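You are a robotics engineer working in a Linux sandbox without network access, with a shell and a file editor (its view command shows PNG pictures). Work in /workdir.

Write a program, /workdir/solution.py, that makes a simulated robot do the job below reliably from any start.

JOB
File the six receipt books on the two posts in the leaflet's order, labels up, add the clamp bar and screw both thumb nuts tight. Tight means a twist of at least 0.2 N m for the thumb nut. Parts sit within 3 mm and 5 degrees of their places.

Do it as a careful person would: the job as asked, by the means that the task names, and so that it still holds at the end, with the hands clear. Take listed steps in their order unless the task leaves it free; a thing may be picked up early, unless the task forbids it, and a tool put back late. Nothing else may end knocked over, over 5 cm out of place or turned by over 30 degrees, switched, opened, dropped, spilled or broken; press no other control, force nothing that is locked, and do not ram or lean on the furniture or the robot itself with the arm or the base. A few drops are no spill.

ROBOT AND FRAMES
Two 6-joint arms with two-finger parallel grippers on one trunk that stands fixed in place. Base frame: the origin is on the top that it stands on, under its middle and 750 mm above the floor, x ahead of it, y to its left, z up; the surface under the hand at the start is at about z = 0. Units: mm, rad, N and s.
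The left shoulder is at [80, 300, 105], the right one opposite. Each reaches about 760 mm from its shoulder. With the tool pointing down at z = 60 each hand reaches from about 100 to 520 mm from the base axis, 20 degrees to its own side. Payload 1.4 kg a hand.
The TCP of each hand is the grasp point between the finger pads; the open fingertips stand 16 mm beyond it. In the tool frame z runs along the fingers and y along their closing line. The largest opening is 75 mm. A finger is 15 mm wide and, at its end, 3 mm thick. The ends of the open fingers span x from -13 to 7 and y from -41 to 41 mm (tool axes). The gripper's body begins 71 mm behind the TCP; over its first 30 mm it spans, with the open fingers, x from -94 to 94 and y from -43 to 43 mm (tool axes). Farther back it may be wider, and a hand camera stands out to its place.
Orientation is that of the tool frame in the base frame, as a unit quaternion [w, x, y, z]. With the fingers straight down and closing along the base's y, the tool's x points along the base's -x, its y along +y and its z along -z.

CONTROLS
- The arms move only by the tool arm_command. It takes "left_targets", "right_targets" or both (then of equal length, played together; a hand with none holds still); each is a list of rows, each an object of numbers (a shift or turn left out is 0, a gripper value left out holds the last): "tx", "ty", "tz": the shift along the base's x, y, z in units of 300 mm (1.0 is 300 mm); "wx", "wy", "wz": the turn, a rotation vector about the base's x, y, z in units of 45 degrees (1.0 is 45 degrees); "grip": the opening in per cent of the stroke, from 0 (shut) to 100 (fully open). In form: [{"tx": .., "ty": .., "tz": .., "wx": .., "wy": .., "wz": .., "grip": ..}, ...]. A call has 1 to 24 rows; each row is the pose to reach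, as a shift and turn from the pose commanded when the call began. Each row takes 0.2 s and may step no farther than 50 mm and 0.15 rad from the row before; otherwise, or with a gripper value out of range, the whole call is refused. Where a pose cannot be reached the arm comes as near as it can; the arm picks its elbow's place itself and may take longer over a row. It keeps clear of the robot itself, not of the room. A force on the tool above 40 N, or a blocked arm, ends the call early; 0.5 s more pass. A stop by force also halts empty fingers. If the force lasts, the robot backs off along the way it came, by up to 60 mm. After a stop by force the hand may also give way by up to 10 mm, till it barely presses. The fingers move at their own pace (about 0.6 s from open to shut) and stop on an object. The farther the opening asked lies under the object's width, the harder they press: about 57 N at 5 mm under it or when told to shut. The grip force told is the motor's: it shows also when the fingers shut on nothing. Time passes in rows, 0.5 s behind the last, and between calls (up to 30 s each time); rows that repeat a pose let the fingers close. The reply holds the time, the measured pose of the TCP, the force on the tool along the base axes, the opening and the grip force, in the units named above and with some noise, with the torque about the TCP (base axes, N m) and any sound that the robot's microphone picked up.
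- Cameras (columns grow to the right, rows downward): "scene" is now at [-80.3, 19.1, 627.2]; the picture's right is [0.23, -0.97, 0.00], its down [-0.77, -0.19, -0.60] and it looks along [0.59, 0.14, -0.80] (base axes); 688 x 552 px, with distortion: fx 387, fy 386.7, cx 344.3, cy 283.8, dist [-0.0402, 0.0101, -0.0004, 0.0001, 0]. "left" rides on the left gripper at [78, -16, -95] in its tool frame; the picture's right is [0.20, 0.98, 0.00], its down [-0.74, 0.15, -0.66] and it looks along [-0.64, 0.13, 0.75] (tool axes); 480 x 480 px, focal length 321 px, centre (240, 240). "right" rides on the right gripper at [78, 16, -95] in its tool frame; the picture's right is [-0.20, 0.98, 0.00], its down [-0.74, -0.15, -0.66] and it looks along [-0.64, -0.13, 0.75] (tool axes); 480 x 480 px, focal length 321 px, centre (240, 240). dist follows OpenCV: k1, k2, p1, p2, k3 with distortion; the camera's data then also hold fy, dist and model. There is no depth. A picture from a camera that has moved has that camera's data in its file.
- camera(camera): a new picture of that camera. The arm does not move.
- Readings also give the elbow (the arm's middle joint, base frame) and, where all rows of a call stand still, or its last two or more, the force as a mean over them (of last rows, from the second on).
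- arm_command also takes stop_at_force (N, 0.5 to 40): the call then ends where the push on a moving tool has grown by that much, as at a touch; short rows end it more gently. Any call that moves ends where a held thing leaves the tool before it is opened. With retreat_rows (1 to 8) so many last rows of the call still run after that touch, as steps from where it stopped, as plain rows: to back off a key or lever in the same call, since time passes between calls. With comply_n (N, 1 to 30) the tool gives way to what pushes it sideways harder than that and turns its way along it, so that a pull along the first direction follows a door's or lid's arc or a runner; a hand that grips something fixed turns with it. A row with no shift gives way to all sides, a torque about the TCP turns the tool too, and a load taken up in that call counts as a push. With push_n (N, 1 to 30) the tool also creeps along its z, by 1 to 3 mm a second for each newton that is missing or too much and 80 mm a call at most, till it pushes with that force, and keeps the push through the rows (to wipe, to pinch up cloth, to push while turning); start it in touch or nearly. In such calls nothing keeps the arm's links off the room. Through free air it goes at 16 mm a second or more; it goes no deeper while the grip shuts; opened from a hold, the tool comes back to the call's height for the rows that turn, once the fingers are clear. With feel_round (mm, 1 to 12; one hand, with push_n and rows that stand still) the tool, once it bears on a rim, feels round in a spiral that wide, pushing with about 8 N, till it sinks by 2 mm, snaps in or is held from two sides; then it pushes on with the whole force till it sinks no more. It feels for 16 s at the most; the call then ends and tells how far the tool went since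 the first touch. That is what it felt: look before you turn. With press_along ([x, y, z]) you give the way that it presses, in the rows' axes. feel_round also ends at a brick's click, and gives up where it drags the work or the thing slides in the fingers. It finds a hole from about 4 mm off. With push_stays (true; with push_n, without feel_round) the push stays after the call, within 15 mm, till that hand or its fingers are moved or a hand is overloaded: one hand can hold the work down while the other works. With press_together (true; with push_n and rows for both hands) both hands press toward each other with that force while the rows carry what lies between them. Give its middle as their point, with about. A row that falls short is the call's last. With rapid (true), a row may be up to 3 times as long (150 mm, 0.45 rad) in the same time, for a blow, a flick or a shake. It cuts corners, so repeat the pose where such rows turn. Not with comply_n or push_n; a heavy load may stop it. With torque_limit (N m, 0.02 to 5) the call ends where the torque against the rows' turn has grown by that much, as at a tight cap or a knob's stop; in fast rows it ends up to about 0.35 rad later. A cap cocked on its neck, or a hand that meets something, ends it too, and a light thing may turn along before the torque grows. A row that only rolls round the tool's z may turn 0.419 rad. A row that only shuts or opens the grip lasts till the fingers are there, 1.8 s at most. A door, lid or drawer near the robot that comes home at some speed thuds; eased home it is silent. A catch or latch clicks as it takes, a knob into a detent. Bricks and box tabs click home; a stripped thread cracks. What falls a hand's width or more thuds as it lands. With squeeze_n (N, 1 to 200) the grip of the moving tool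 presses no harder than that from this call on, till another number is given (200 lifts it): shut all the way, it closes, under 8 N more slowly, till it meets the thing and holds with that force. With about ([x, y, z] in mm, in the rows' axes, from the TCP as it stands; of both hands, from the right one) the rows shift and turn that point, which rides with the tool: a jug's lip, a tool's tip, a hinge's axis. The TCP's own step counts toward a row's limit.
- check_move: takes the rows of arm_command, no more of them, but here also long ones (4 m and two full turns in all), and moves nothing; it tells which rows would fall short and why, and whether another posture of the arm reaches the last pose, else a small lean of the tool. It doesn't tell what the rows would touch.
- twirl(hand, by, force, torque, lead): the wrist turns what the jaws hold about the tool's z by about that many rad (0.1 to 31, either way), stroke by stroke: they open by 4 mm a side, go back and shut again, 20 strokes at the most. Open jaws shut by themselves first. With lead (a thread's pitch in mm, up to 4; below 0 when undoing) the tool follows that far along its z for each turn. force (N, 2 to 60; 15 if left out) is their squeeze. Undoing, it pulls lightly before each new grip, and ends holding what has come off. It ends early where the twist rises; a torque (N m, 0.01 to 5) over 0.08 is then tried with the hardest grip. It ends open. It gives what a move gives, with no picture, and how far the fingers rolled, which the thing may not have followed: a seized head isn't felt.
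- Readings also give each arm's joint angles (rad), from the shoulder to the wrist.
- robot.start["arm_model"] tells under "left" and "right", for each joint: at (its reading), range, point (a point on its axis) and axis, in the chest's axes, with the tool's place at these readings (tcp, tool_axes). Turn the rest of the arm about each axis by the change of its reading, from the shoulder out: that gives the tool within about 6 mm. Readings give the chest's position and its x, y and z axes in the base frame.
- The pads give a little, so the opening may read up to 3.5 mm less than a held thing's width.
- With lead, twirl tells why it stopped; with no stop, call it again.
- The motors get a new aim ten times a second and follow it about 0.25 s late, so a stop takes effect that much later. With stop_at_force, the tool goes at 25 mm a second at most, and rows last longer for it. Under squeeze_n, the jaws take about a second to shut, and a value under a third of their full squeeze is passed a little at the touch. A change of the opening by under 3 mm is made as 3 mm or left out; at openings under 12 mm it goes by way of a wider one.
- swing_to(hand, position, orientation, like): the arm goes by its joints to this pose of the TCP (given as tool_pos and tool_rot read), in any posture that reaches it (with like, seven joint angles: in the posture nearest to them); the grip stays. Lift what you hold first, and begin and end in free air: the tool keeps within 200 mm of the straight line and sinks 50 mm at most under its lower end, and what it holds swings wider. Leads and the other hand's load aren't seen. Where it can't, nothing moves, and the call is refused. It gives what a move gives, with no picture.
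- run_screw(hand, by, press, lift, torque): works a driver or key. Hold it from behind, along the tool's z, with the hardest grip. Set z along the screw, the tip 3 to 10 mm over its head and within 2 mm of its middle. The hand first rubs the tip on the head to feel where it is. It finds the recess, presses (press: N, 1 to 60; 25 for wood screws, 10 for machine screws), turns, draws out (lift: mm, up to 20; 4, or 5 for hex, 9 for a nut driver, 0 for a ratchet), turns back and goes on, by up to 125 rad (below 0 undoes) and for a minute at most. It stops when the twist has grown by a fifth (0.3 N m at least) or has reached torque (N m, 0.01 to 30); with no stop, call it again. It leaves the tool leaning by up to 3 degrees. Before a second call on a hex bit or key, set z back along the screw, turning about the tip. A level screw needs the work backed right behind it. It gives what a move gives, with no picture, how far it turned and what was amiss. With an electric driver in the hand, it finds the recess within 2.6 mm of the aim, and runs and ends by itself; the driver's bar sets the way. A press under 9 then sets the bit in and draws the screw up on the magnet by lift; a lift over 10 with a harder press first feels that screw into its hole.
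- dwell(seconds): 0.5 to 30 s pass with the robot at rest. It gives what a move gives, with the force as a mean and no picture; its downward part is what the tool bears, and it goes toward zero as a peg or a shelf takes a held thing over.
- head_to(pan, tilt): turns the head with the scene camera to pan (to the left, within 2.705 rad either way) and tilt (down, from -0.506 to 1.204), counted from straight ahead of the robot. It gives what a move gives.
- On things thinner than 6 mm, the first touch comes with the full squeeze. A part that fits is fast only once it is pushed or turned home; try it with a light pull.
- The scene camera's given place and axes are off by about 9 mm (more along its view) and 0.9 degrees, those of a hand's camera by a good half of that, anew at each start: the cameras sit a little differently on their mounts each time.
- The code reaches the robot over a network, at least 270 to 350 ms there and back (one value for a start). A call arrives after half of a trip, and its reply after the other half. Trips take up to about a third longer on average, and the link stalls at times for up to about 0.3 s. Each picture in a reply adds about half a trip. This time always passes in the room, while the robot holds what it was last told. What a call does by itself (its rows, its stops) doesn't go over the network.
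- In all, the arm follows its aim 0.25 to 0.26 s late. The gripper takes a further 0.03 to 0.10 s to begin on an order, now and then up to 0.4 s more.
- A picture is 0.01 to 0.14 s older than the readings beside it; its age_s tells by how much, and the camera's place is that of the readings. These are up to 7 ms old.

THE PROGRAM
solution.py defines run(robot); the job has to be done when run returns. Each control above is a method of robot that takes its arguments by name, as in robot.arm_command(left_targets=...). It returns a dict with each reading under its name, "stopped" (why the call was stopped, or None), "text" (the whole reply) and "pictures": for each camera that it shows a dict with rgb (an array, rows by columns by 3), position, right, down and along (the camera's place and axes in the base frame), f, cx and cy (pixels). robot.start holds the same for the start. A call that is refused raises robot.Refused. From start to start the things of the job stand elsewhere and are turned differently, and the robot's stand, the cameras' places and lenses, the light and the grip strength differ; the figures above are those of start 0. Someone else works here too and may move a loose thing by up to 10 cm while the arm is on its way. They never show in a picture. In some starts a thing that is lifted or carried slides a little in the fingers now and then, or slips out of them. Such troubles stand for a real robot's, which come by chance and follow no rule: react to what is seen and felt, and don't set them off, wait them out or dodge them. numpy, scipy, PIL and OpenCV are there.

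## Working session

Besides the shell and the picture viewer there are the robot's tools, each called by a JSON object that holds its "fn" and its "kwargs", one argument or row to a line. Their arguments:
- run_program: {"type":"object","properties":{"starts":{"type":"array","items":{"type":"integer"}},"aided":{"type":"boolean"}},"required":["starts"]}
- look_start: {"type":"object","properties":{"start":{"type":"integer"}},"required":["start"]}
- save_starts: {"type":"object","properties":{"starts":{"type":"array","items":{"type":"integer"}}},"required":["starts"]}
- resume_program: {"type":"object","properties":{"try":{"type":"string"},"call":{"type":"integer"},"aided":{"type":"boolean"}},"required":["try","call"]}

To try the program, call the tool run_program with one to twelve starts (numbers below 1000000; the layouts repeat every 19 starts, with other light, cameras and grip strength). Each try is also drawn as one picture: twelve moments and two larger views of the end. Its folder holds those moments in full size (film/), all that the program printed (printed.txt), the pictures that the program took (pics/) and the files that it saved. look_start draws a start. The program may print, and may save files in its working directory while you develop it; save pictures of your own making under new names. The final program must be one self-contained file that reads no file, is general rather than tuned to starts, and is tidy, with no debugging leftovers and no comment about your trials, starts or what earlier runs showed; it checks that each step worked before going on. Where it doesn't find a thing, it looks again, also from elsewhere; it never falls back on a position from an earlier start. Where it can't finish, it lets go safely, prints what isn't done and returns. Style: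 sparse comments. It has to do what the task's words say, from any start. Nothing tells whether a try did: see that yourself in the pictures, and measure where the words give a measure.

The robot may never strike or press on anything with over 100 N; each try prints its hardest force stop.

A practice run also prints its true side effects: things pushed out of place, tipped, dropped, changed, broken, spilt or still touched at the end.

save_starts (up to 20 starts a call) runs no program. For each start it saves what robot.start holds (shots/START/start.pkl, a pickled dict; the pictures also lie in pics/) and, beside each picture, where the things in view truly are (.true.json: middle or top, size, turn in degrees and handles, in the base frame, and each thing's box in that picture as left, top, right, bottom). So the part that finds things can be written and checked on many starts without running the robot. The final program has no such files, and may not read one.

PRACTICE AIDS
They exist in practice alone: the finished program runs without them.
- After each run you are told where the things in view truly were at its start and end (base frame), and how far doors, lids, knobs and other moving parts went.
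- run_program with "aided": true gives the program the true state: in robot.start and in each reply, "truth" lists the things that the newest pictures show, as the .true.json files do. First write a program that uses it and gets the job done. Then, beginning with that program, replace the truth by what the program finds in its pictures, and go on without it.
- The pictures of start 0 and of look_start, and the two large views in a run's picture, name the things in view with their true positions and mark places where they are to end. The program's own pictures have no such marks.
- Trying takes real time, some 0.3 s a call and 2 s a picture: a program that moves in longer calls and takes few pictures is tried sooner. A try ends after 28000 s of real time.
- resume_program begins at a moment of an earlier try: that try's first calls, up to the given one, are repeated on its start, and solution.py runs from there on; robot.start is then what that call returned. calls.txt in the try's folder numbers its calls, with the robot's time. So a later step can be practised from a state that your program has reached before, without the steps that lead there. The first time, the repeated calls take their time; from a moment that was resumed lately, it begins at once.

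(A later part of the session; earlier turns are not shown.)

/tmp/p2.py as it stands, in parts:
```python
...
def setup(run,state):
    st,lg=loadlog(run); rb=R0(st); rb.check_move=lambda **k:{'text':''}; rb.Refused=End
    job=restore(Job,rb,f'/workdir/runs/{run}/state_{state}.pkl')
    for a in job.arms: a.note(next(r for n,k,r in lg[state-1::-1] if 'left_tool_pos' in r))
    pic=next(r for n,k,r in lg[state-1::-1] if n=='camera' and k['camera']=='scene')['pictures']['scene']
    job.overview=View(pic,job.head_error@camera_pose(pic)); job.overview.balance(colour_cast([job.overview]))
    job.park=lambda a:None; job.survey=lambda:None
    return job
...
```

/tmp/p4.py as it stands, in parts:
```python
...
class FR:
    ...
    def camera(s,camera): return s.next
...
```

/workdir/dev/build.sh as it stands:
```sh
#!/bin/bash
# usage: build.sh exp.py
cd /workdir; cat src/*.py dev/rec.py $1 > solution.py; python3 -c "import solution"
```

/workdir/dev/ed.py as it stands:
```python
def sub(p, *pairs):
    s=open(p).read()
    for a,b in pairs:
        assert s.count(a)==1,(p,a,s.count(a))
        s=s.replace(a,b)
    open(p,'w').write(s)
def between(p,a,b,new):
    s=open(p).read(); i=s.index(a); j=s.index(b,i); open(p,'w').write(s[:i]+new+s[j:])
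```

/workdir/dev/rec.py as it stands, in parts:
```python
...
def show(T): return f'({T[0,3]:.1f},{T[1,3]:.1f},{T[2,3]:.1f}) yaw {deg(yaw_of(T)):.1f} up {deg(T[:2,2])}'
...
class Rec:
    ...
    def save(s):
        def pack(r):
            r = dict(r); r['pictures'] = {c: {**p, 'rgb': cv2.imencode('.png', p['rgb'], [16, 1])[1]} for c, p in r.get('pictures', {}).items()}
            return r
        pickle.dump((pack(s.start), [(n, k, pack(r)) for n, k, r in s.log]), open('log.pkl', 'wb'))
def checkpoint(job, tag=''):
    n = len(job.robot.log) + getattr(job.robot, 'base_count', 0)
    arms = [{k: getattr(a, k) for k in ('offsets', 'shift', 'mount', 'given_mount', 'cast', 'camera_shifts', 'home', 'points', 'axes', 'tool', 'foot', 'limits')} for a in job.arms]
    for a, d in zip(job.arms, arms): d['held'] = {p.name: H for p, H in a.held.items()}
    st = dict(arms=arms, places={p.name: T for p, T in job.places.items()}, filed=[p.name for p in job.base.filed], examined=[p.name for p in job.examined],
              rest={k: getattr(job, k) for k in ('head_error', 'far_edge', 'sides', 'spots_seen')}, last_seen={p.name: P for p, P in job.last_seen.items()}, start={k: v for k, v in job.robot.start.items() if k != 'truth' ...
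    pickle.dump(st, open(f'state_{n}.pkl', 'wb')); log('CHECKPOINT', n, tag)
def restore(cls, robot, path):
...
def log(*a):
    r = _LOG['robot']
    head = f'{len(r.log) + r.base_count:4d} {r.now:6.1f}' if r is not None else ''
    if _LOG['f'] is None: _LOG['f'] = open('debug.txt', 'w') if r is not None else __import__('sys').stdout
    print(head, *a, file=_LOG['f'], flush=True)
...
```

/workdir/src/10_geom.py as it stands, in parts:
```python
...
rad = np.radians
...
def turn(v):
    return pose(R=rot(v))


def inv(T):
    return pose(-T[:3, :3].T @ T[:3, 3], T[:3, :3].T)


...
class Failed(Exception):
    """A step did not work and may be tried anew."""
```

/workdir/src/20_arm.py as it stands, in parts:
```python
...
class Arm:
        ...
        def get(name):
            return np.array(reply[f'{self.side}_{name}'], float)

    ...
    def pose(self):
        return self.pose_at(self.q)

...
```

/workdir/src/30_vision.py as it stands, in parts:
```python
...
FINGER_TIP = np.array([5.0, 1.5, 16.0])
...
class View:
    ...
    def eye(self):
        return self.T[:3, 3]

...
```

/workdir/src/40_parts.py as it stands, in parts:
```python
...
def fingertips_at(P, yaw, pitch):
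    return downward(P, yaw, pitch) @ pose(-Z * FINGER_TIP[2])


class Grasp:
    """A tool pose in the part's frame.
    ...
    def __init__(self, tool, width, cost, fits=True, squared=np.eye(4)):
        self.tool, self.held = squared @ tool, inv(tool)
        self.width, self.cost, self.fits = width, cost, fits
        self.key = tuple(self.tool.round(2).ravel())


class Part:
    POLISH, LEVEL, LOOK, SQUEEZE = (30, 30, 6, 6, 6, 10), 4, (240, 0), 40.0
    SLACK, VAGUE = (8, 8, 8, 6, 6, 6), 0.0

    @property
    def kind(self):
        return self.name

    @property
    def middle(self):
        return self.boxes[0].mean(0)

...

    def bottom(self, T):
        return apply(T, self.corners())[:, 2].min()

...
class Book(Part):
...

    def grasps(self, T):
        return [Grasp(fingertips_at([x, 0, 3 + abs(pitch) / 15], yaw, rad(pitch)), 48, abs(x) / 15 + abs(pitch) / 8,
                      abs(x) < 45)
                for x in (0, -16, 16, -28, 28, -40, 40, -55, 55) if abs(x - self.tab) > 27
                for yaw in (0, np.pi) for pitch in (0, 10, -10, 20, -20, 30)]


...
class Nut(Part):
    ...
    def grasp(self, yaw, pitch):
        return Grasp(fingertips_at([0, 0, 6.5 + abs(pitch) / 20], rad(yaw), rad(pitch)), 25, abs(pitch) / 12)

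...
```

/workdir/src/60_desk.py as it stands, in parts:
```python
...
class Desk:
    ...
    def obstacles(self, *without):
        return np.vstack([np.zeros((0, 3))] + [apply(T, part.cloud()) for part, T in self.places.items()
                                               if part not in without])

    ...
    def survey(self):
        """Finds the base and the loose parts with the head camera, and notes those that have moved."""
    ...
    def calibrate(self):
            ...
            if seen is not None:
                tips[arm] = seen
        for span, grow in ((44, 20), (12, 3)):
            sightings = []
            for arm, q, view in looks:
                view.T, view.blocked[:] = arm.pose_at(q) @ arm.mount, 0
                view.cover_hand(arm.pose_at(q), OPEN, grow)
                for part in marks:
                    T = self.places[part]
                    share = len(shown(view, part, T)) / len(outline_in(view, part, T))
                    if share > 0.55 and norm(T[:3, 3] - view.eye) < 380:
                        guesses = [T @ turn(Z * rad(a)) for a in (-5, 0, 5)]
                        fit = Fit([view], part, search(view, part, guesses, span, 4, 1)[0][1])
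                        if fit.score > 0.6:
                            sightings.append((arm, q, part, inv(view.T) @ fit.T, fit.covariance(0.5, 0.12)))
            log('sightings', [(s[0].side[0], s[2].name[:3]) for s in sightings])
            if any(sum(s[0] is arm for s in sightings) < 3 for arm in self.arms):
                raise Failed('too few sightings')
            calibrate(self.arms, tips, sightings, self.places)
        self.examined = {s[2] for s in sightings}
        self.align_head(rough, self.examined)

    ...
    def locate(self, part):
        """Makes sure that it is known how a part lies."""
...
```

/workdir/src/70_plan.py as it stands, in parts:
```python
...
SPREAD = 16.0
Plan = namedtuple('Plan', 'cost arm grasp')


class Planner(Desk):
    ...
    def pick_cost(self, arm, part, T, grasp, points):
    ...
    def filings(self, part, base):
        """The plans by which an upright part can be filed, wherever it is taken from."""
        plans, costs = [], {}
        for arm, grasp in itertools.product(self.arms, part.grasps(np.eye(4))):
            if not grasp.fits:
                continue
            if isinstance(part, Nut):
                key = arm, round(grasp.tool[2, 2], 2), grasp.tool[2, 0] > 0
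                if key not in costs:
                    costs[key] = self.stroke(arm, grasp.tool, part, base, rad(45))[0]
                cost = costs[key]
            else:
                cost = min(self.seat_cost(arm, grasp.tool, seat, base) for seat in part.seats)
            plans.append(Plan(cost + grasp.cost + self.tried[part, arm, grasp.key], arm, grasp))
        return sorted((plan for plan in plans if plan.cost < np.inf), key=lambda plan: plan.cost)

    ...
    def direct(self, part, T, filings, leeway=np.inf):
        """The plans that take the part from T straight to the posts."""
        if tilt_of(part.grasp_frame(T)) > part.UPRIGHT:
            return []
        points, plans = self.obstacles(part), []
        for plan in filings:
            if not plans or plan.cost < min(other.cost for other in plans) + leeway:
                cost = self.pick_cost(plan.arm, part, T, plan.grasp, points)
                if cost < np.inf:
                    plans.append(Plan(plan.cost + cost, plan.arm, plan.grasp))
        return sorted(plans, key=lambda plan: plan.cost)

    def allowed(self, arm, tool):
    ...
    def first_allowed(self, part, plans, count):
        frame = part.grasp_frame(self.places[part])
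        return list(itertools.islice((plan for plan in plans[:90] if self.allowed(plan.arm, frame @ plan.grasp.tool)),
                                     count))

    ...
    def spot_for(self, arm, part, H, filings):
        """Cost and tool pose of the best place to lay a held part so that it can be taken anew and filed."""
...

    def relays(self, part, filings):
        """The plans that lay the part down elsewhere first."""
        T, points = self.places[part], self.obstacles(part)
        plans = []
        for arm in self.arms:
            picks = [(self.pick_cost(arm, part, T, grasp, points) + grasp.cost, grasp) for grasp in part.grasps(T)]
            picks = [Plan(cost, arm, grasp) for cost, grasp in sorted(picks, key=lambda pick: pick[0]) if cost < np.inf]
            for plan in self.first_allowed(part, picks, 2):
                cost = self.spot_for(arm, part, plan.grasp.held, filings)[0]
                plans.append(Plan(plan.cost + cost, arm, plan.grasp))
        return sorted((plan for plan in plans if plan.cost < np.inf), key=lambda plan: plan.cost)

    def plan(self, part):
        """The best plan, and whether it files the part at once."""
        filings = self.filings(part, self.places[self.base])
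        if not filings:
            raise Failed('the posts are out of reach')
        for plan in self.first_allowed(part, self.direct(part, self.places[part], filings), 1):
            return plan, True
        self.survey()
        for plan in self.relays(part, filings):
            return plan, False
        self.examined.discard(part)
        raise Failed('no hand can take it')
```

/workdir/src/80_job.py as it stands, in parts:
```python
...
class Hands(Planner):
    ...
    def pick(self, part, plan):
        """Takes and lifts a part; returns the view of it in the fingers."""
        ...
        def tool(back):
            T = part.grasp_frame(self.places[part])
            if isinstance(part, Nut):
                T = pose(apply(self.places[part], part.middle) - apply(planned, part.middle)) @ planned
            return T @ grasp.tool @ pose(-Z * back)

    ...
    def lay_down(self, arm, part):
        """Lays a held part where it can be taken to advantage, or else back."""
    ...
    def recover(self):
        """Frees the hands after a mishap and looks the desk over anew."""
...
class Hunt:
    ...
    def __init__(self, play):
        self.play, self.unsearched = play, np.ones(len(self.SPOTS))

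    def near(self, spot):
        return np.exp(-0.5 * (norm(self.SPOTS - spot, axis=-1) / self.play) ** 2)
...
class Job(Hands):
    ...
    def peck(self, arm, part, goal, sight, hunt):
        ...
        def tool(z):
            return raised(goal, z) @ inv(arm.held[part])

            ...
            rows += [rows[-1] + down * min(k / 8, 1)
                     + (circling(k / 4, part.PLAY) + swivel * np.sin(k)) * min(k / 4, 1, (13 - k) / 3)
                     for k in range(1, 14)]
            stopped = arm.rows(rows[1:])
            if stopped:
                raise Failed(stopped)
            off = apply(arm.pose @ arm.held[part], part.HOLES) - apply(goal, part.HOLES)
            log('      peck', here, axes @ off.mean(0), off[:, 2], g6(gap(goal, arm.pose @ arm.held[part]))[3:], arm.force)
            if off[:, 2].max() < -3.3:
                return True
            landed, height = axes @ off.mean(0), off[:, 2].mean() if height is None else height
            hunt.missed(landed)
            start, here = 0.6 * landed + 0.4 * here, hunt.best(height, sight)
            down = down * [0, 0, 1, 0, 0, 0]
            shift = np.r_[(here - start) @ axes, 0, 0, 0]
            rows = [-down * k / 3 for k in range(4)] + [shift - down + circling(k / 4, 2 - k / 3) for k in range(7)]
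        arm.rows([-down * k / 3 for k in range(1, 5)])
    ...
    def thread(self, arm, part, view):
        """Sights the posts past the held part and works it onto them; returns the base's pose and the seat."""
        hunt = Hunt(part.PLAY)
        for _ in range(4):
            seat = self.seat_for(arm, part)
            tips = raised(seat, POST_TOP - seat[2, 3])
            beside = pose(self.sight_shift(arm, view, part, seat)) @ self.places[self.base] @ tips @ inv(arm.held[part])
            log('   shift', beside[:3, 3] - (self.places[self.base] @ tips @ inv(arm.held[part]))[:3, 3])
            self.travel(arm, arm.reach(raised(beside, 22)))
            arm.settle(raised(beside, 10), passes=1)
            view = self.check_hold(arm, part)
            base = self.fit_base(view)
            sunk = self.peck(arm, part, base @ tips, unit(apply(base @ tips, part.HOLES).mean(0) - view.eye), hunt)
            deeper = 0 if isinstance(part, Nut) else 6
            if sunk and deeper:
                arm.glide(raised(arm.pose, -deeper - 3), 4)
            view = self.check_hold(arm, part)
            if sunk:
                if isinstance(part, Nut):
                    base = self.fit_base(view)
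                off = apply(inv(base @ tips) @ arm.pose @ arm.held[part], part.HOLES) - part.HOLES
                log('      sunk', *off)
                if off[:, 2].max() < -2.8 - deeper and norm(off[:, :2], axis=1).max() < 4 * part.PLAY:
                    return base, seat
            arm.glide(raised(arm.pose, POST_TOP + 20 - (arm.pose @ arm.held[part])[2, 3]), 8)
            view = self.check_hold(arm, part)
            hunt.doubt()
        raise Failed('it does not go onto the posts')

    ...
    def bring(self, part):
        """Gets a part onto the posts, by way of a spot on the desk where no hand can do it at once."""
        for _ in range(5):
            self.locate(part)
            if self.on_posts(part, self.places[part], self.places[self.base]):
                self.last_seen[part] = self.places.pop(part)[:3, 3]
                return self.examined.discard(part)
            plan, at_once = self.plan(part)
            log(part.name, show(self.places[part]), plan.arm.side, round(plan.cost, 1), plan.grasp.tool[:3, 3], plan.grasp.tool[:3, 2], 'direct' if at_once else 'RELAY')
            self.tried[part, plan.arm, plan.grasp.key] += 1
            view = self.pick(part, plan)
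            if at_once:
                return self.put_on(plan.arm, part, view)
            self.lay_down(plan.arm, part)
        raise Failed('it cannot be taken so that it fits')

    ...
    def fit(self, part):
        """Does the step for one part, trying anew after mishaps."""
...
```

```bash
cd /workdir && python3 - <<'EOF'
exec(open('dev/ed.py').read())
sub('src/40_parts.py',("""        self.key = tuple(self.tool.round(2).ravel())

""",'''        self.key = tuple(self.tool.round(2).ravel())

    def rolled(self, angle):
        """The grasp with one finger set lower than the other."""
        tips = self.tool @ pose(Z * (FINGER_TIP[2] - 0.42 * self.width * abs(angle))) @ turn(X * angle)
        return Grasp(inv(self.held), self.width, self.cost + 20 * abs(angle), False,
                     tips @ pose(-Z * FINGER_TIP[2]) @ self.held)

'''),
("""    def bottom(self, T):""",'''    def grasps_askew(self, T):
        """Less firm grasps that reach farther."""
        return [grasp.rolled(rad(side * roll)) for grasp in self.grasps(T) for side in (-1, 1) for roll in self.ROLLS]

    def bottom(self, T):'''),
("    SLACK, VAGUE = (8, 8, 8, 6, 6, 6), 0.0\n","    SLACK, VAGUE, ROLLS = (8, 8, 8, 6, 6, 6), 0.0, (7, 14)\n"),
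("""    def grasps(self, T):
        return [Grasp(fingertips_at([x, 0, 3 + abs(pitch) / 15], yaw, rad(pitch)), 48, abs(x) / 15 + abs(pitch) / 8,
                      abs(x) < 45)
                for x in (0, -16, 16, -28, 28, -40, 40, -55, 55) if abs(x - self.tab) > 27
                for yaw in (0, np.pi) for pitch in (0, 10, -10, 20, -20, 30)]
""","""    def grasps(self, T, skew=0.0):
        width = (48 + 13 * np.sin(abs(skew))) / np.cos(skew)
        return [Grasp(fingertips_at([x, 0, 3 + abs(pitch) / 15], yaw + skew, rad(pitch)), width,
                      abs(x) / 15 + abs(pitch) / 8 + 4 * abs(skew), abs(x) < 45)
                for x in (0, -16, 16, -28, 28, -40, 40, -55, 55) if abs(x + 24 * np.tan(skew) - self.tab) > 27
                for yaw in (0, np.pi) for pitch in (0, 10, -10, 20, -20, 30)]

    def grasps_askew(self, T):
        grasps = [grasp for skew in rad([0, -14, 14, -26, 26]) for grasp in self.grasps(T, skew)]
        return grasps + [grasp.rolled(rad(roll)) for grasp in grasps for roll in (-6, 6)]
"""))
sub('src/70_plan.py',("""    def relays(self, part, filings):""","""    def relays(self, part, grasps, filings):"""),
("grasp) for grasp in part.grasps(T)]","grasp) for grasp in grasps]"),
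("""        for plan in self.first_allowed(part, self.direct(part, self.places[part], filings), 1):
            return plan, True
        self.survey()
        for plan in self.relays(part, filings):
            return plan, False
""","""        T = self.places[part]
        for plan in self.first_allowed(part, self.direct(part, T, filings), 1):
            return plan, True
        self.survey()
        self.places[part] = T
        for grasps in (part.grasps, part.grasps_askew):
            for plan in self.relays(part, grasps(T), filings):
                return plan, False
"""))
sub('src/80_job.py',("        self.play, self.unsearched = play, np.ones(len(self.SPOTS))\n","        self.play, self.unsearched = play, np.ones(len(self.SPOTS))\n        self.depth = 3.3\n"),
("if off[:, 2].max() < -3.3:","if off[:, 2].max() < -hunt.depth:"),
("""                    return base, seat
""","""                    return base, seat
                hunt.depth = min(hunt.depth + deeper / 4, 6)
"""))
EOF
cat > /tmp/cov.py <<'EOF'
__name__='x'
exec(open('/tmp/p2.py').read())
VERBOSE=False
job=setup('030_start315',141); a=job.arms[0]; job.far_edge=700
def cover(part,T):
    job.places[part]=T; pts=job.obstacles(part); out=[]
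    for gs in (part.grasps(T),part.grasps_askew(T)):
        c=[(job.pick_cost(a,part,T,g,pts)+g.cost,i) for i,g in enumerate(gs)]
        cost,i=min(c)
        if cost<np.inf:
            g=gs[i]; return f'{"reg" if not out else "ASK"}{cost:4.1f}'
        out.append(1)
    return '   -   '
t=time.time()
part=job.parts[4]
for tilt in (0,10,19):
  for yaw in (-90,-75,-60):
    print('book tilt',tilt,'yaw',yaw,[cover(part,pose([60+r,300,5])@turn(Z*rad(yaw))@turn(-X*rad(tilt))) for r in (440,460,480,500,520,540,560)],flush=True)
print(time.time()-t)
part=job.bar
for roll in (0,99,-99):
    print('bar',roll,[cover(part,pose([60+r,300,8])@turn(Z*rad(-90))@turn(X*rad(roll))@pose(-Z*10*(roll!=0)-Z*8*(roll==0))) for r in (440,460,480,500,520,540,560)],flush=True)
part=job.nuts[0]
for tilt in (48,90):
  for yaw in (0,90,180):
    print('nut',tilt,yaw,[cover(part,pose([60+r,300,12])@turn(Z*rad(yaw))@turn(X*rad(tilt))@pose(-Z*7.5)) for r in (440,460,480,500,520,540,560)],flush=True)
EOF
OMP_NUM_THREADS=1 python3 /tmp/cov.py
```

```text
book tilt 0 yaw -90 ['reg 0.9', 'reg 1.8', 'reg 9.6', 'ASK 3.9', 'ASK 5.4', 'ASK 6.1', 'ASK13.0']
book tilt 0 yaw -75 ['reg 0.4', 'reg 1.2', 'reg 2.5', 'reg 4.1', 'ASK 4.6', 'ASK 5.3', 'ASK11.1']
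book tilt 0 yaw -60 ['reg 1.2', 'reg 1.9', 'reg 2.5', 'reg 3.4', 'reg 4.4', 'reg 4.6', 'reg 6.4']
book tilt 10 yaw -90 ['ASK 5.7', 'ASK 7.0', 'ASK 7.6', 'ASK 8.0', 'ASK10.3', '   -   ', '   -   ']
book tilt 10 yaw -75 ['reg15.1', 'ASK 5.4', 'ASK 6.8', 'ASK 7.7', 'ASK 8.2', '   -   ', '   -   ']
book tilt 10 yaw -60 ['reg 7.8', 'reg10.6', 'reg10.9', 'reg15.2', 'ASK 7.4', 'ASK 9.2', 'ASK12.1']
book tilt 19 yaw -90 ['ASK 9.6', 'ASK14.2', '   -   ', '   -   ', '   -   ', '   -   ', '   -   ']
book tilt 19 yaw -75 ['ASK 7.4', 'ASK 9.9', 'ASK13.1', '   -   ', '   -   ', '   -   ', '   -   ']
book tilt 19 yaw -60 ['ASK 6.3', 'ASK 6.5', 'ASK 7.8', 'ASK 9.8', 'ASK13.2', '   -   ', '   -   ']
38.63812327384949
bar 0 ['reg 0.9', 'reg 1.8', 'ASK 2.4', 'ASK 3.0', 'ASK15.4', '   -   ', '   -   ']
bar 99 ['reg 2.1', 'reg 2.1', 'reg 2.1', 'reg 2.2', 'reg 3.7', '   -   ', '   -   ']
bar -99 ['reg 3.3', 'reg 3.3', 'reg 3.3', 'reg 3.3', 'reg 3.5', 'reg 3.9', '   -   ']
nut 48 0 ['reg 3.3', 'reg 4.5', 'ASK 4.2', 'ASK 5.3', '   -   ', '   -   ', '   -   ']
nut 48 90 ['reg 4.1', 'reg 4.1', 'reg 4.6', 'reg 4.6', 'ASK16.7', '   -   ', '   -   ']
nut 48 180 ['reg 3.3', 'reg 4.3', 'ASK 4.2', 'ASK 5.2', '   -   ', 'ASK12.8', '   -   ']
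nut 90 0 ['reg 6.2', 'reg 7.2', 'ASK 7.1', 'ASK 8.2', '   -   ', '   -   ', '   -   ']
nut 90 90 ['reg 7.1', 'reg 7.1', 'reg 7.5', 'reg 7.5', 'ASK17.9', '   -   ', '   -   ']
nut 90 180 ['reg 6.1', 'reg 7.2', 'ASK 7.1', 'ASK 8.1', '   -   ', 'ASK16.9', '   -   ']
```

```bash
cd /workdir && grep -hE "(direct|RELAY)$" runs/029_*/debug.txt runs/030_*/debug.txt | sed -E 's/^ *[0-9]+ +[0-9.]+ //; s/yaw.*\] (left|right) ([0-9.]+) .*\] /\1 \2 /' | awk '{print $(NF-1), $0}' | sort -rn | head -24
```

```text
14.8 March book (162.7,290.4,10.4) right 14.8 direct
13.8 March book (163.0,290.2,10.7) right 13.8 direct
12.0 March book (163.4,286.4,8.2) left 12.0 direct
9.9 March book (216.5,266.0,8.3) right 9.9 direct
9.9 March book (215.4,268.2,8.0) right 9.9 direct
9.3 second thumb nut (515.2,-77.6,9.1) right 9.3 RELAY
9.0 March book (170.7,309.1,8.1) left 9.0 RELAY
8.7 second thumb nut (506.3,-276.5,3.7) right 8.7 RELAY
8.7 second thumb nut (465.3,-203.7,2.1) right 8.7 direct
8.6 March book (227.8,277.7,8.2) left 8.6 direct
8.5 March book (227.9,277.9,8.3) left 8.5 direct
8.3 clamp bar (394.1,289.7,-0.9) left 8.3 RELAY
8.3 March book (167.7,231.9,8.1) left 8.3 direct
8.2 March book (173.7,276.4,14.7) left 8.2 direct
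8.2 January book (342.2,-220.8,7.7) left 8.2 direct
7.8 clamp bar (342.1,260.7,6.5) left 7.8 RELAY
7.8 March book (215.9,236.0,7.9) right 7.8 direct
7.8 March book (215.7,235.4,8.0) right 7.8 direct
7.6 second thumb nut (409.1,-326.8,0.0) right 7.6 direct
7.6 January book (333.2,-220.4,7.9) left 7.6 direct
7.4 second thumb nut (501.6,-290.1,6.2) right 7.4 direct
7.1 clamp bar (504.0,132.6,7.5) left 7.1 RELAY
7.1 May book (356.1,233.2,7.5) left 7.1 direct
6.8 March book (206.4,291.9,8.2) left 6.8 direct
```

```bash
cd /workdir && python3 - <<'EOF'
exec(open('dev/ed.py').read())
between('src/70_plan.py','    def relays(self','no hand can take it','''    def relays(self, part, filings):
        """The plans that lay the part down elsewhere first."""
        T, points = self.places[part], self.obstacles(part)
        grasps = [(grasp.cost, grasp) for grasp in part.grasps(T)]
        grasps += [(grasp.cost + 5, grasp) for grasp in part.grasps_askew(T)]
        plans = []
        for arm in self.arms:
            picks = [Plan(cost + self.tried[part, arm, grasp.key] + self.pick_cost(arm, part, T, grasp, points),
                          arm, grasp, False) for cost, grasp in grasps]
            for plan in self.first_allowed(part, ranked(picks), 2):
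                cost = self.spot_for(arm, part, plan.grasp.held, filings)[0]
                plans.append(plan._replace(cost=plan.cost + cost + 3))
        return plans

    def plan(self, part):
        T, filings = self.places[part], self.filings(part, self.places[self.base])
        if not filings:
            raise Failed('the posts are out of reach')
        plans = self.first_allowed(part, self.direct(part, T, filings), 1)
        if not plans or plans[0].cost > 11:
            self.survey()
            self.places[part] = T
            plans = ranked(plans + self.relays(part, filings))
        if not plans:
            self.examined.discard(part)
            raise Failed(\'''')
sub('src/70_plan.py',("""raise Failed('no hand can take it')""","""raise Failed('no hand can take it')
        return plans[0]"""),
("""Plan = namedtuple('Plan', 'cost arm grasp')
""","""Plan = namedtuple('Plan', 'cost arm grasp direct')


def ranked(plans):
    return sorted((plan for plan in plans if plan.cost < np.inf), key=lambda plan: plan.cost)
"""),
("self.tried[part, arm, grasp.key], arm, grasp))\n        return sorted((plan for plan in plans if plan.cost < np.inf), key=lambda plan: plan.cost)","self.tried[part, arm, grasp.key], arm, grasp, True))\n        return ranked(plans)"),
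("""                cost = self.pick_cost(plan.arm, part, T, plan.grasp, points)
                if cost < np.inf:
                    plans.append(Plan(plan.cost + cost, plan.arm, plan.grasp))
        return sorted(plans, key=lambda plan: plan.cost)
""","""                plans.append(plan._replace(cost=plan.cost + self.pick_cost(plan.arm, part, T, plan.grasp, points)))
        return ranked(plans)
"""))
sub('src/80_job.py',("plan, at_once = self.plan(part)","plan = self.plan(part)"),("'direct' if at_once else","'direct' if plan.direct else"),("            if at_once:","            if plan.direct:"))
EOF
sed -n 1,20p src/70_plan.py; sed -n '/def direct/,/def allowed/p;/def relays/,$p' src/70_plan.py; cat /tmp/exp2.py
```

```text
HOVER = 65.0
SPREAD = 16.0
Plan = namedtuple('Plan', 'cost arm grasp direct')


def ranked(plans):
    return sorted((plan for plan in plans if plan.cost < np.inf), key=lambda plan: plan.cost)


class Planner(Desk):
    """Chooses arms, grasps and spots."""

    def __init__(self, robot):
        super().__init__(robot)
        self.tried = Counter()

    def strain(self, arm, *poses):
        """What it costs an arm to take these poses; infinite where it can't. A free hand plans with more to spare."""
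    def direct(self, part, T, filings, leeway=np.inf):
        """The plans that take the part from T straight to the posts."""
        if tilt_of(part.grasp_frame(T)) > part.UPRIGHT:
            return []
        points, plans = self.obstacles(part), []
        for plan in filings:
            if not plans or plan.cost < min(other.cost for other in plans) + leeway:
                plans.append(plan._replace(cost=plan.cost + self.pick_cost(plan.arm, part, T, plan.grasp, points)))
        return ranked(plans)

    def allowed(self, arm, tool):
    def relays(self, part, filings):
        """The plans that lay the part down elsewhere first."""
        T, points = self.places[part], self.obstacles(part)
        grasps = [(grasp.cost, grasp) for grasp in part.grasps(T)]
        grasps += [(grasp.cost + 5, grasp) for grasp in part.grasps_askew(T)]
        plans = []
        for arm in self.arms:
            picks = [Plan(cost + self.tried[part, arm, grasp.key] + self.pick_cost(arm, part, T, grasp, points),
                          arm, grasp, False) for cost, grasp in grasps]
            for plan in self.first_allowed(part, ranked(picks), 2):
                cost = self.spot_for(arm, part, plan.grasp.held, filings)[0]
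                plans.append(plan._replace(cost=plan.cost + cost + 3))
        return plans

    def plan(self, part):
        T, filings = self.places[part], self.filings(part, self.places[self.base])
        if not filings:
            raise Failed('the posts are out of reach')
        plans = self.first_allowed(part, self.direct(part, T, filings), 1)
        if not plans or plans[0].cost > 11:
            self.survey()
            self.places[part] = T
            plans = ranked(plans + self.relays(part, filings))
        if not plans:
            self.examined.discard(part)
            raise Failed('no hand can take it')
        return plans[0]
def tr(job, tag):
    r = job.robot.camera(camera='left')
    log(tag, [(t['name'][:5], t['centre'], t['yaw'], t['tilt'], t.get('foot_top_z')) for t in r.get('truth', []) if t['name'][:4] in ('clam', 'june', 'may ')], job.arms[0].pose[:3, 3], job.arms[0].force)
def run(robot):
    robot = Rec(robot)
    try:
        job = restore(Job, robot, '/workdir/runs/027_start250/state_404.pkl')
        arm = job.arms[0]
        tr(job, 'start')
        base = job.places[job.base]
        arm.grip(0)
        P = apply(base, [0, POST_Y, STACK + 20])
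        T = arm.pose; tip = apply(T, [0, 0, 16])
        over = pose(P - tip) @ T
        arm.glide(raised(over, 8)); arm.settle(raised(over, 4))
        tr(job, 'over')
        for d in (-3, -8, -14):
            s = arm.rows([arm.step_to(raised(over, d)) * k / 4 for k in range(1, 5)] ); log(s)
            tr(job, f'press {d}')
        arm.glide(raised(over, 20)); tr(job, 'up')
        arm.grip(30); arm.settle(raised(over, -11)); arm.grip(0, squeeze_n=30); tr(job, 'gripped')
        arm.rows([circling(k / 5, min(2, k / 2, (16 - k) / 2)) for k in range(17)]); tr(job, 'shaken')
        arm.grip(30); arm.glide(raised(over, 20)); tr(job, 'up')
        log('END')
    except Exception:
        log(traceback.format_exc()); print(traceback.format_exc()[-300:])
    finally:
        robot.save()
```

```bash
cd /workdir && cat > /tmp/exp3.py <<'EOF'
def truth(job, part):
    r = job.robot.camera(camera='left')
    log('   TRUTH', [(t['centre'], t['yaw'], t['tilt']) for t in r.get('truth', []) if t['name'][:3] == part.name[:3].lower()])
def forced(job, part, grasps, tag):
    job.locate(part); T = job.places[part]; job.survey(); job.places[part] = T
    pts = job.obstacles(part)
    picks = ranked([Plan(g.cost + job.pick_cost(a, part, T, g, pts), a, g, False) for a in job.arms for g in grasps])
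    plan = job.first_allowed(part, picks, 1)[0]
    log('FORCED', tag, part.name, show(T), plan.arm.side, plan.cost, plan.grasp.tool[:3, 3], plan.grasp.tool[:3, 2], plan.grasp.width)
    try:
        job.pick(part, plan); job.lay_down(plan.arm, part); truth(job, part)
    except Failed as f:
        log('FAILED', f); truth(job, part); job.recover()
def run(robot):
    robot = Rec(robot)
    try:
        job = restore(Job, robot, '/workdir/runs/030_start315/state_141.pkl')
        may, june, bar = job.parts[4:7]
        job.places.pop(may); job.examined.discard(may); job.last_seen[may] = np.array([498., 384, 40])
        job.recover(); job.fit(may); checkpoint(job, 'May')
        E = np.eye(4)
        pitched = lambda gs: [g for g in gs if abs(g.tool[2, 2]) < 0.9]
        forced(job, june, [g.rolled(rad(6)) for g in june.grasps(E)], 'roll')
        forced(job, june, pitched(june.grasps(E, rad(26))), 'skew')
        forced(job, june, [g.rolled(rad(-6)) for g in pitched(june.grasps(E, rad(-26)))], 'skew roll')
        forced(job, june, [g.rolled(rad(6)) for g in pitched(june.grasps(E, rad(-14)))], 'skew 14 roll')
        job.fit(june); checkpoint(job, 'June')
        job.locate(bar); plan = job.plan(bar); log(bar.name, show(job.places[bar]), plan.cost, plan.direct)
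        job.pick(bar, plan); job.lay_down(plan.arm, bar)
        forced(job, bar, [g.rolled(rad(14)) for g in bar.grasps(E)], 'roll')
        job.fit(bar); checkpoint(job, 'bar')
        log('END')
    except Exception:
        log(traceback.format_exc()); print(traceback.format_exc()[-300:])
    finally:
        robot.save()
EOF
dev/build.sh /tmp/exp3.py; sed -n 176,181p runs/030_start315/calls.txt | cut -c1-120
```

```text
176 388.1 s dwell
177 389.3 s arm_command
178 390.7 s arm_command
179 392.0 s dwell
180 397.4 s arm_command
181 397.7 s camera
```

{"fn": "resume_program", "kwargs": {
  "try": "030_start315",
  "call": 179,
  "aided": true
}}

```text
start 315: the program ran to its end; ended at 653 s after 129 calls; force stops 0; side effects: none; picture: runs/031_start315/film.png
truly, at the start (base frame, mm): post file base middle [383.0, 172.0, 51.0], turned -91.0 degrees; january receipt book middle [309.0, -111.0, 14.0], turned -89.0 degrees; february receipt book middle [414.0, 401.0, 14.0], turned -89.0 degrees; march receipt book middle [211.0, 343.0, 14.0], turned 178.0 degrees; april receipt book middle [224.0, -110.0, 14.0], turned -92.0 degrees; may receipt book middle [495.0, 384.0, 14.0], turned -92.0 degrees; june receipt book middle [392.0, -112.0, 14.0], turned -93.0 degrees; clamp bar middle [371.0, 278.0, 8.0], turned -1.0 degrees; thumb nut middle [455.0, -189.0, 16.0], turned 88.0 degrees; thumb nut middle [463.0, -85.0, 16.0], turned 103.0 degrees; ballpoint pen middle [321.0, -270.0, 4.0], turned -172.0 degrees; left receipt board middle [348.0, 398.0, 4.0], turned -87.0 degrees; right receipt board middle [327.0, -112.0, 4.0], turned -91.0 degrees; file cover middle [569.0, -541.0, 44.0], turned to -0.0 degrees (shut 0.0, open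 178.0); lever arch file middle [570.0, -540.0, 23.0], turned 138.0 degrees; file cover middle [476.0, -616.0, 119.0], turned to -0.0 degrees (shut 0.0, open 178.0)
truly, at the end (base frame, mm): post file base middle [383.0, 172.0, 51.0], turned -91.0 degrees; january receipt book middle [381.0, 172.0, 22.0], turned -91.0 degrees; february receipt book middle [381.0, 171.0, 34.0], turned -91.0 degrees; march receipt book middle [381.0, 172.0, 46.0], turned -91.0 degrees; april receipt book middle [380.0, 171.0, 58.0], turned -91.0 degrees; may receipt book middle [380.0, 171.0, 70.0], turned -91.0 degrees; june receipt book middle [175.0, 36.0, 6.0], turned -125.0 degrees; clamp bar middle [371.0, 278.0, 8.0], turned -1.0 degrees; thumb nut middle [455.0, -189.0, 16.0], turned 88.0 degrees; thumb nut middle [463.0, -85.0, 16.0], turned 103.0 degrees; left receipt board middle [347.0, 398.0, 4.0], turned -87.0 degrees; ballpoint pen middle [321.0, -270.0, 4.0], turned -172.0 degrees; file cover middle [476.0, -616.0, 119.0], turned to -0.0 degrees (shut 0.0, open 178.0); lever arch file middle [475.0, -615.0, 83.0], turned -144.0 degrees; file cover middle [569.0, -541.0, 44.0], turned to -0.0 degrees (shut 0.0, open 178.0); lever arch file middle [570.0, -540.0, 23.0], turned 138.0 degrees
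truly, parts that move: file cover turns from 0 (shut) to 178 (open) degrees: -0 at the start, -0 to -0 on the way, -0 at the end; file cover turns from 0 (shut) to 178 (open) degrees: -0 at the start, -0 to -0 on the way, -0 at the end; file cover turns from 0 (shut) to 178 (open) degrees: -0 at the start, -0 to -0 on the way, -0 at the end
rad(-26)))], 'skew roll')
    ~~~~~~^^^^^^^^^^^^^^^^^^^^^^^^^^^^^^^^^^^^^^^^^^^^^^^^^^^^^^^^^^^^^^^^^^^^^^^^^^^^^^^^^^^^^^^^
  File "solution.py", line 2034, in forced
    plan = job.first_allowed(part, picks, 1)[0]
           ~~~~~~~~~~~~~~~~~~~~~~~~~~~~~~~~~^^^
IndexError: list index out of range
```

```bash
cd /workdir; ls runs | tail -5; cat runs/031_start315/debug.txt | cut -c1-220 | tail -120
```

```text
030_start301
030_start303
030_start315
030_start317
031_start315
 151  410.2    examine May book [498. 384.  12.] 
        0.96 (513.6,384.4,5.7) yaw -92.2 up [10.18  0.54] 
        0.96 (513.6,384.4,5.7) yaw -92.2 up [10.17  0.54] 
        0.96 (513.6,384.5,5.6) yaw -92.2 up [10.16  0.52] 
        0.96 (513.6,384.5,5.6) yaw -92.2 up [10.15  0.52]
 154  415.1 May book (513.6,384.4,5.7) yaw -92.2 up [10.18  0.54] left 15.9 [ 5.31 -1.32 19.37] [-0.33  0.08 -0.94] RELAY
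 157  425.9    refit May book 0.97 215 [-1.5  1.4  0.1  0.5 -1.7  0.2]
 159  427.7    refit May book 0.96 216 [ 0.1 -0.1  0.4  0.1  0.6 -0.1]
 162  434.1    at grasp [-0.7 -0.4  0.8 -0.2  0.1  0.1]
 163  435.9    opening 47.7 34.7
 163  435.9 FAILED May book the fingers missed it
 174  458.7    examine May book [513.21 385.71  12.08] 
        0.96 (515.4,386.3,6.2) yaw -106.8 up [7.14 0.6 ] 
        0.96 (515.4,386.3,6.2) yaw -106.8 up [7.14 0.59] 
        0.96 (515.4,386.3,6.2) yaw -106.8 up [7.12 0.58] 
        0.96 (515.4,386.3,6.2) yaw -106.8 up [7.12 0.58]
 176  463.7 May book (515.4,386.3,6.2) yaw -106.8 up [7.14 0.6 ] left 8.5 [ 5.47  0.   19.37] [-0.34  0.   -0.94] RELAY
 179  473.9    refit May book 0.98 215 [-1.3  1.   0.3 -0.1 -1.9  0.4]
 181  475.7    refit May book 0.97 215 [0.4 0.3 0.  0.1 0.2 0. ]
 185  485.4    at grasp [ 0.7 -0.3  1.9  0.2 -0.  -0.1]
 186  486.8    opening 51.9 37.1
 188  488.4    hold 0.95 207 [-0.2  1.8 -2.   1.3  0.2 -0.4] 51.9 36.6 0.0
 191  495.1    laid (340.0,400.0,8.0) yaw -89.4 up [0. 0.] [ 0.5  1.   0.5  0.2 -0.3  0.5] [-1.1 -0.2  2.7]
 193  497.7 May book (340.5,401.0,7.6) yaw -88.9 up [-0. -0.] left 1.8 [ 0.  0. 19.] [ 0.  0. -1.] direct
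 196  505.6    refit May book 0.95 218 [-2.   1.   1.4 -0.6  0.3 -0.1]
 198  507.5    refit May book 0.95 219 [ 0.2 -0.1 -0.1  0.2 -0.2 -0.1]
 202  517.3    at grasp [ 0.3 -1.1  0.3 -0.   0.1 -0.2]
 203  519.6    opening 47.7 33.4
 205  521.2    hold 0.89 189 [1.2 0.4 0.2 0.  0.3 0.1] 47.7 33.7 0.0
 205  521.2    shift [-54.99   0.83   0.  ]
 208  530.4    hold 0.89 189 [ 0. -0. -0. -0.  0.  0.] 47.7 33.6 0.0
 208  530.4    base 0.76 210 [-1.2  0.4 -0.7 -0.1  0.4 -0.1]
 208  530.4    posts 0.65 78 [ 0.3  0.2 -0.4  0.   0.   0.1]
 211  542.0       peck [0. 0.] [-0.14 -0.48] [-7.55 -7.68] [ 0.1 -0.4 -0.3] [-0.7  1.9 -0.2]
 213  543.4    hold 0.89 189 [ 0.  -0.1 -0.1  0.5  0.   0. ] 47.7 33.4 0.0
 213  543.4       sunk [  0.64   0.33 -14.44] [  0.64  -0.12 -14.5 ]
 214  545.6    down [-0.4  0.8  1.1  0.3 -0.1  0.2] [-3.5  0.9  2.1]
 217  549.0    seated 1.0 [-0.  -0.3  1.9  0.4 -1.   0.2]
 217  549.0 CHECKPOINT 217 May
 219  553.8 FORCED roll June book (393.5,-113.7,6.9) yaw -92.1 up [0.05 0.14] right 2.701892759769602 [-0.   -1.67 21.02] [ 0.    0.1  -0.99] 48.0
 222  562.1    refit June book 0.96 227 [ 0.   0.3  0.8 -0.9 -0.1 -0.3]
 224  564.0    refit June book 0.94 228 [ 0.5 -1.1 -0.6  0.1  0.1 -0.2]
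 228  573.7    at grasp [-0.2  0.2  0.3 -0.   0.1 -0. ]
 229  575.9    opening 48.0 33.9
 231  577.5    hold 0.91 202 [-0.8  0.9  1.4 -6.6  0.9 -0.2] 48.0 33.5 0.0
 234  584.7    laid (180.0,40.0,0.0) yaw -149.8 up [ 0. -0.] [ 0.3  0.7  3.3 -0.1 -0.3 -0.1] [2.2 4.4 5. ]
 237  587.4    TRUTH [([181.0, 43.0, 6.0], -150.0, 0)]
 240  596.3 FORCED skew June book (180.3,40.7,-0.3) yaw -149.9 up [-0.  0.] left 7.565141537459559 [-7.19 -3.51 18.86] [ 0.45  0.22 -0.87] 59.74541679416526
 243  605.0    refit June book 0.98 243 [ 1.2  0.8  2.9  0.3  0.9 -0.2]
 245  606.8    refit June book 0.97 242 [-0.1  0.2 -0.1  0.   0.1  0.1]
 249  616.4    at grasp [ 0.1  0.3 -0.7  0.2  0.  -0.2]
 250  618.5    opening 47.4 34.8
 250  618.5 FAILED the fingers missed it
 251  618.5    TRUTH [([175.0, 36.0, 6.0], -125.0, 0)]
 266  644.6    examine June book [172.62  32.23  16.01] 
        0.99 (177.7,35.3,1.5) yaw -125.0 up [-0.36  0.6 ] 
        0.99 (177.7,35.3,1.5) yaw -125.0 up [-0.36  0.6 ] 
        0.99 (177.7,35.3,1.5) yaw -125.0 up [-0.36  0.59] 
        0.99 (177.7,35.3,1.5) yaw -125.0 up [-0.36  0.59]
 270  652.8 Traceback (most recent call last):
  File "solution.py", line 2051, in run
    forced(job, june, [g.rolled(rad(-6)) for g in pitched(june.grasps(E, rad(-26)))], 'skew roll')
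    ~~~~~~^^^^^^^^^^^^^^^^^^^^^^^^^^^^^^^^^^^^^^^^^^^^^^^^^^^^^^^^^^^^^^^^^^^^^^^^^^^^^^^^^^^^^^^^
  File "solution.py", line 2034, in forced
    plan = job.first_allowed(part, picks, 1)[0]
           ~~~~~~~~~~~~~~~~~~~~~~~~~~~~~~~~~^^^
IndexError: list index out of range
```

```bash
cd /workdir; cat dev/final.py; cat dev/build.sh; cat dev/full.py; wc -l src/*
```

```text
import glob,re,ast,builtins,collections
src=''.join(open(f).read() for f in sorted(glob.glob('/workdir/src/*.py')))
src=src.replace("""            except Failed as failure:
                log('FAILED prepare', failure)
""","""            except Failed:
""")
src=''.join(l for l in src.splitlines(True) if not re.match(r'\s*log\(',l))
assert not re.search(r'(?<![.\w])log\(',src)
tree=ast.parse(src)
open('/workdir/solution.py','w').write(src)
words=collections.Counter(re.findall(r'\w+',src))
names=set()
for n in ast.walk(tree):
    if isinstance(n,(ast.FunctionDef,ast.ClassDef)): names.add(n.name)
    if isinstance(n,ast.Attribute) and isinstance(n.ctx,ast.Store): names.add(n.attr)
    if isinstance(n,ast.Name) and isinstance(n.ctx,ast.Store): names.add(n.id)
    if isinstance(n,ast.alias): names.add(n.asname or n.name)
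print('used once:',[n for n in names if words[n]<2])
loads={n.attr for n in ast.walk(tree) if isinstance(n,ast.Attribute) and isinstance(n.ctx,ast.Load)}
print('attrs never read:',{n.attr for n in ast.walk(tree) if isinstance(n,ast.Attribute) and isinstance(n.ctx,ast.Store)}-loads)
for f in ast.walk(tree):
    if isinstance(f,ast.FunctionDef):
        st={n.id for n in ast.walk(f) if isinstance(n,ast.Name) and isinstance(n.ctx,ast.Store)}|{a.arg for a in f.args.args}
        ld={n.id for n in ast.walk(f) if isinstance(n,ast.Name) and isinstance(n.ctx,ast.Load)}
        if st-ld-{'_','self'}: print('unused in',f.name,st-ld-{'_','self'})
defined={n.id for n in ast.walk(tree) if isinstance(n,ast.Name) and isinstance(n.ctx,ast.Store)}|names|{a.arg for n in ast.walk(tree) if isinstance(n,ast.arguments) for a in n.args+[x for x in (n.vararg,n.kwarg) if x]}|set(dir(builtins))|{n.name for n in ast.walk(tree) if isinstance(n,ast.ExceptHandler)}
print('undefined:',{n.id for n in ast.walk(tree) if isinstance(n,ast.Name)}-defined)
print('lines',src.count('\n'),'long',[i+1 for i,l in enumerate(src.splitlines()) if len(l)>120])
#!/bin/bash
# usage: build.sh exp.py
cd /workdir; cat src/*.py dev/rec.py $1 > solution.py; python3 -c "import solution"
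_run = run
def _wrap():
    fit, prepare = Job.fit, Job.prepare
    def fit2(self, part):
        fit(self, part); checkpoint(self, part.name)
    def prepare2(self):
        prepare(self); checkpoint(self, 'calibrated')
        for a in self.arms: log('calib', a.side, deg(a.offsets), a.shift, g6(gap(a.given_mount, a.mount)))
        for p, T in self.places.items(): log('place', p.name, show(T), p in self.examined)
    Job.fit, Job.prepare = fit2, prepare2
_wrap()
def run(robot):
    robot = Rec(robot)
    try:
        _run(robot)
        log('END')
    except Exception:
        log(traceback.format_exc()); print(traceback.format_exc()[-300:])
    finally:
        robot.save()
  102 src/10_geom.py
  203 src/20_arm.py
  357 src/30_vision.py
  302 src/40_parts.py
   77 src/50_calib.py
  308 src/60_desk.py
  162 src/70_plan.py
  447 src/80_job.py
 1958 total
```

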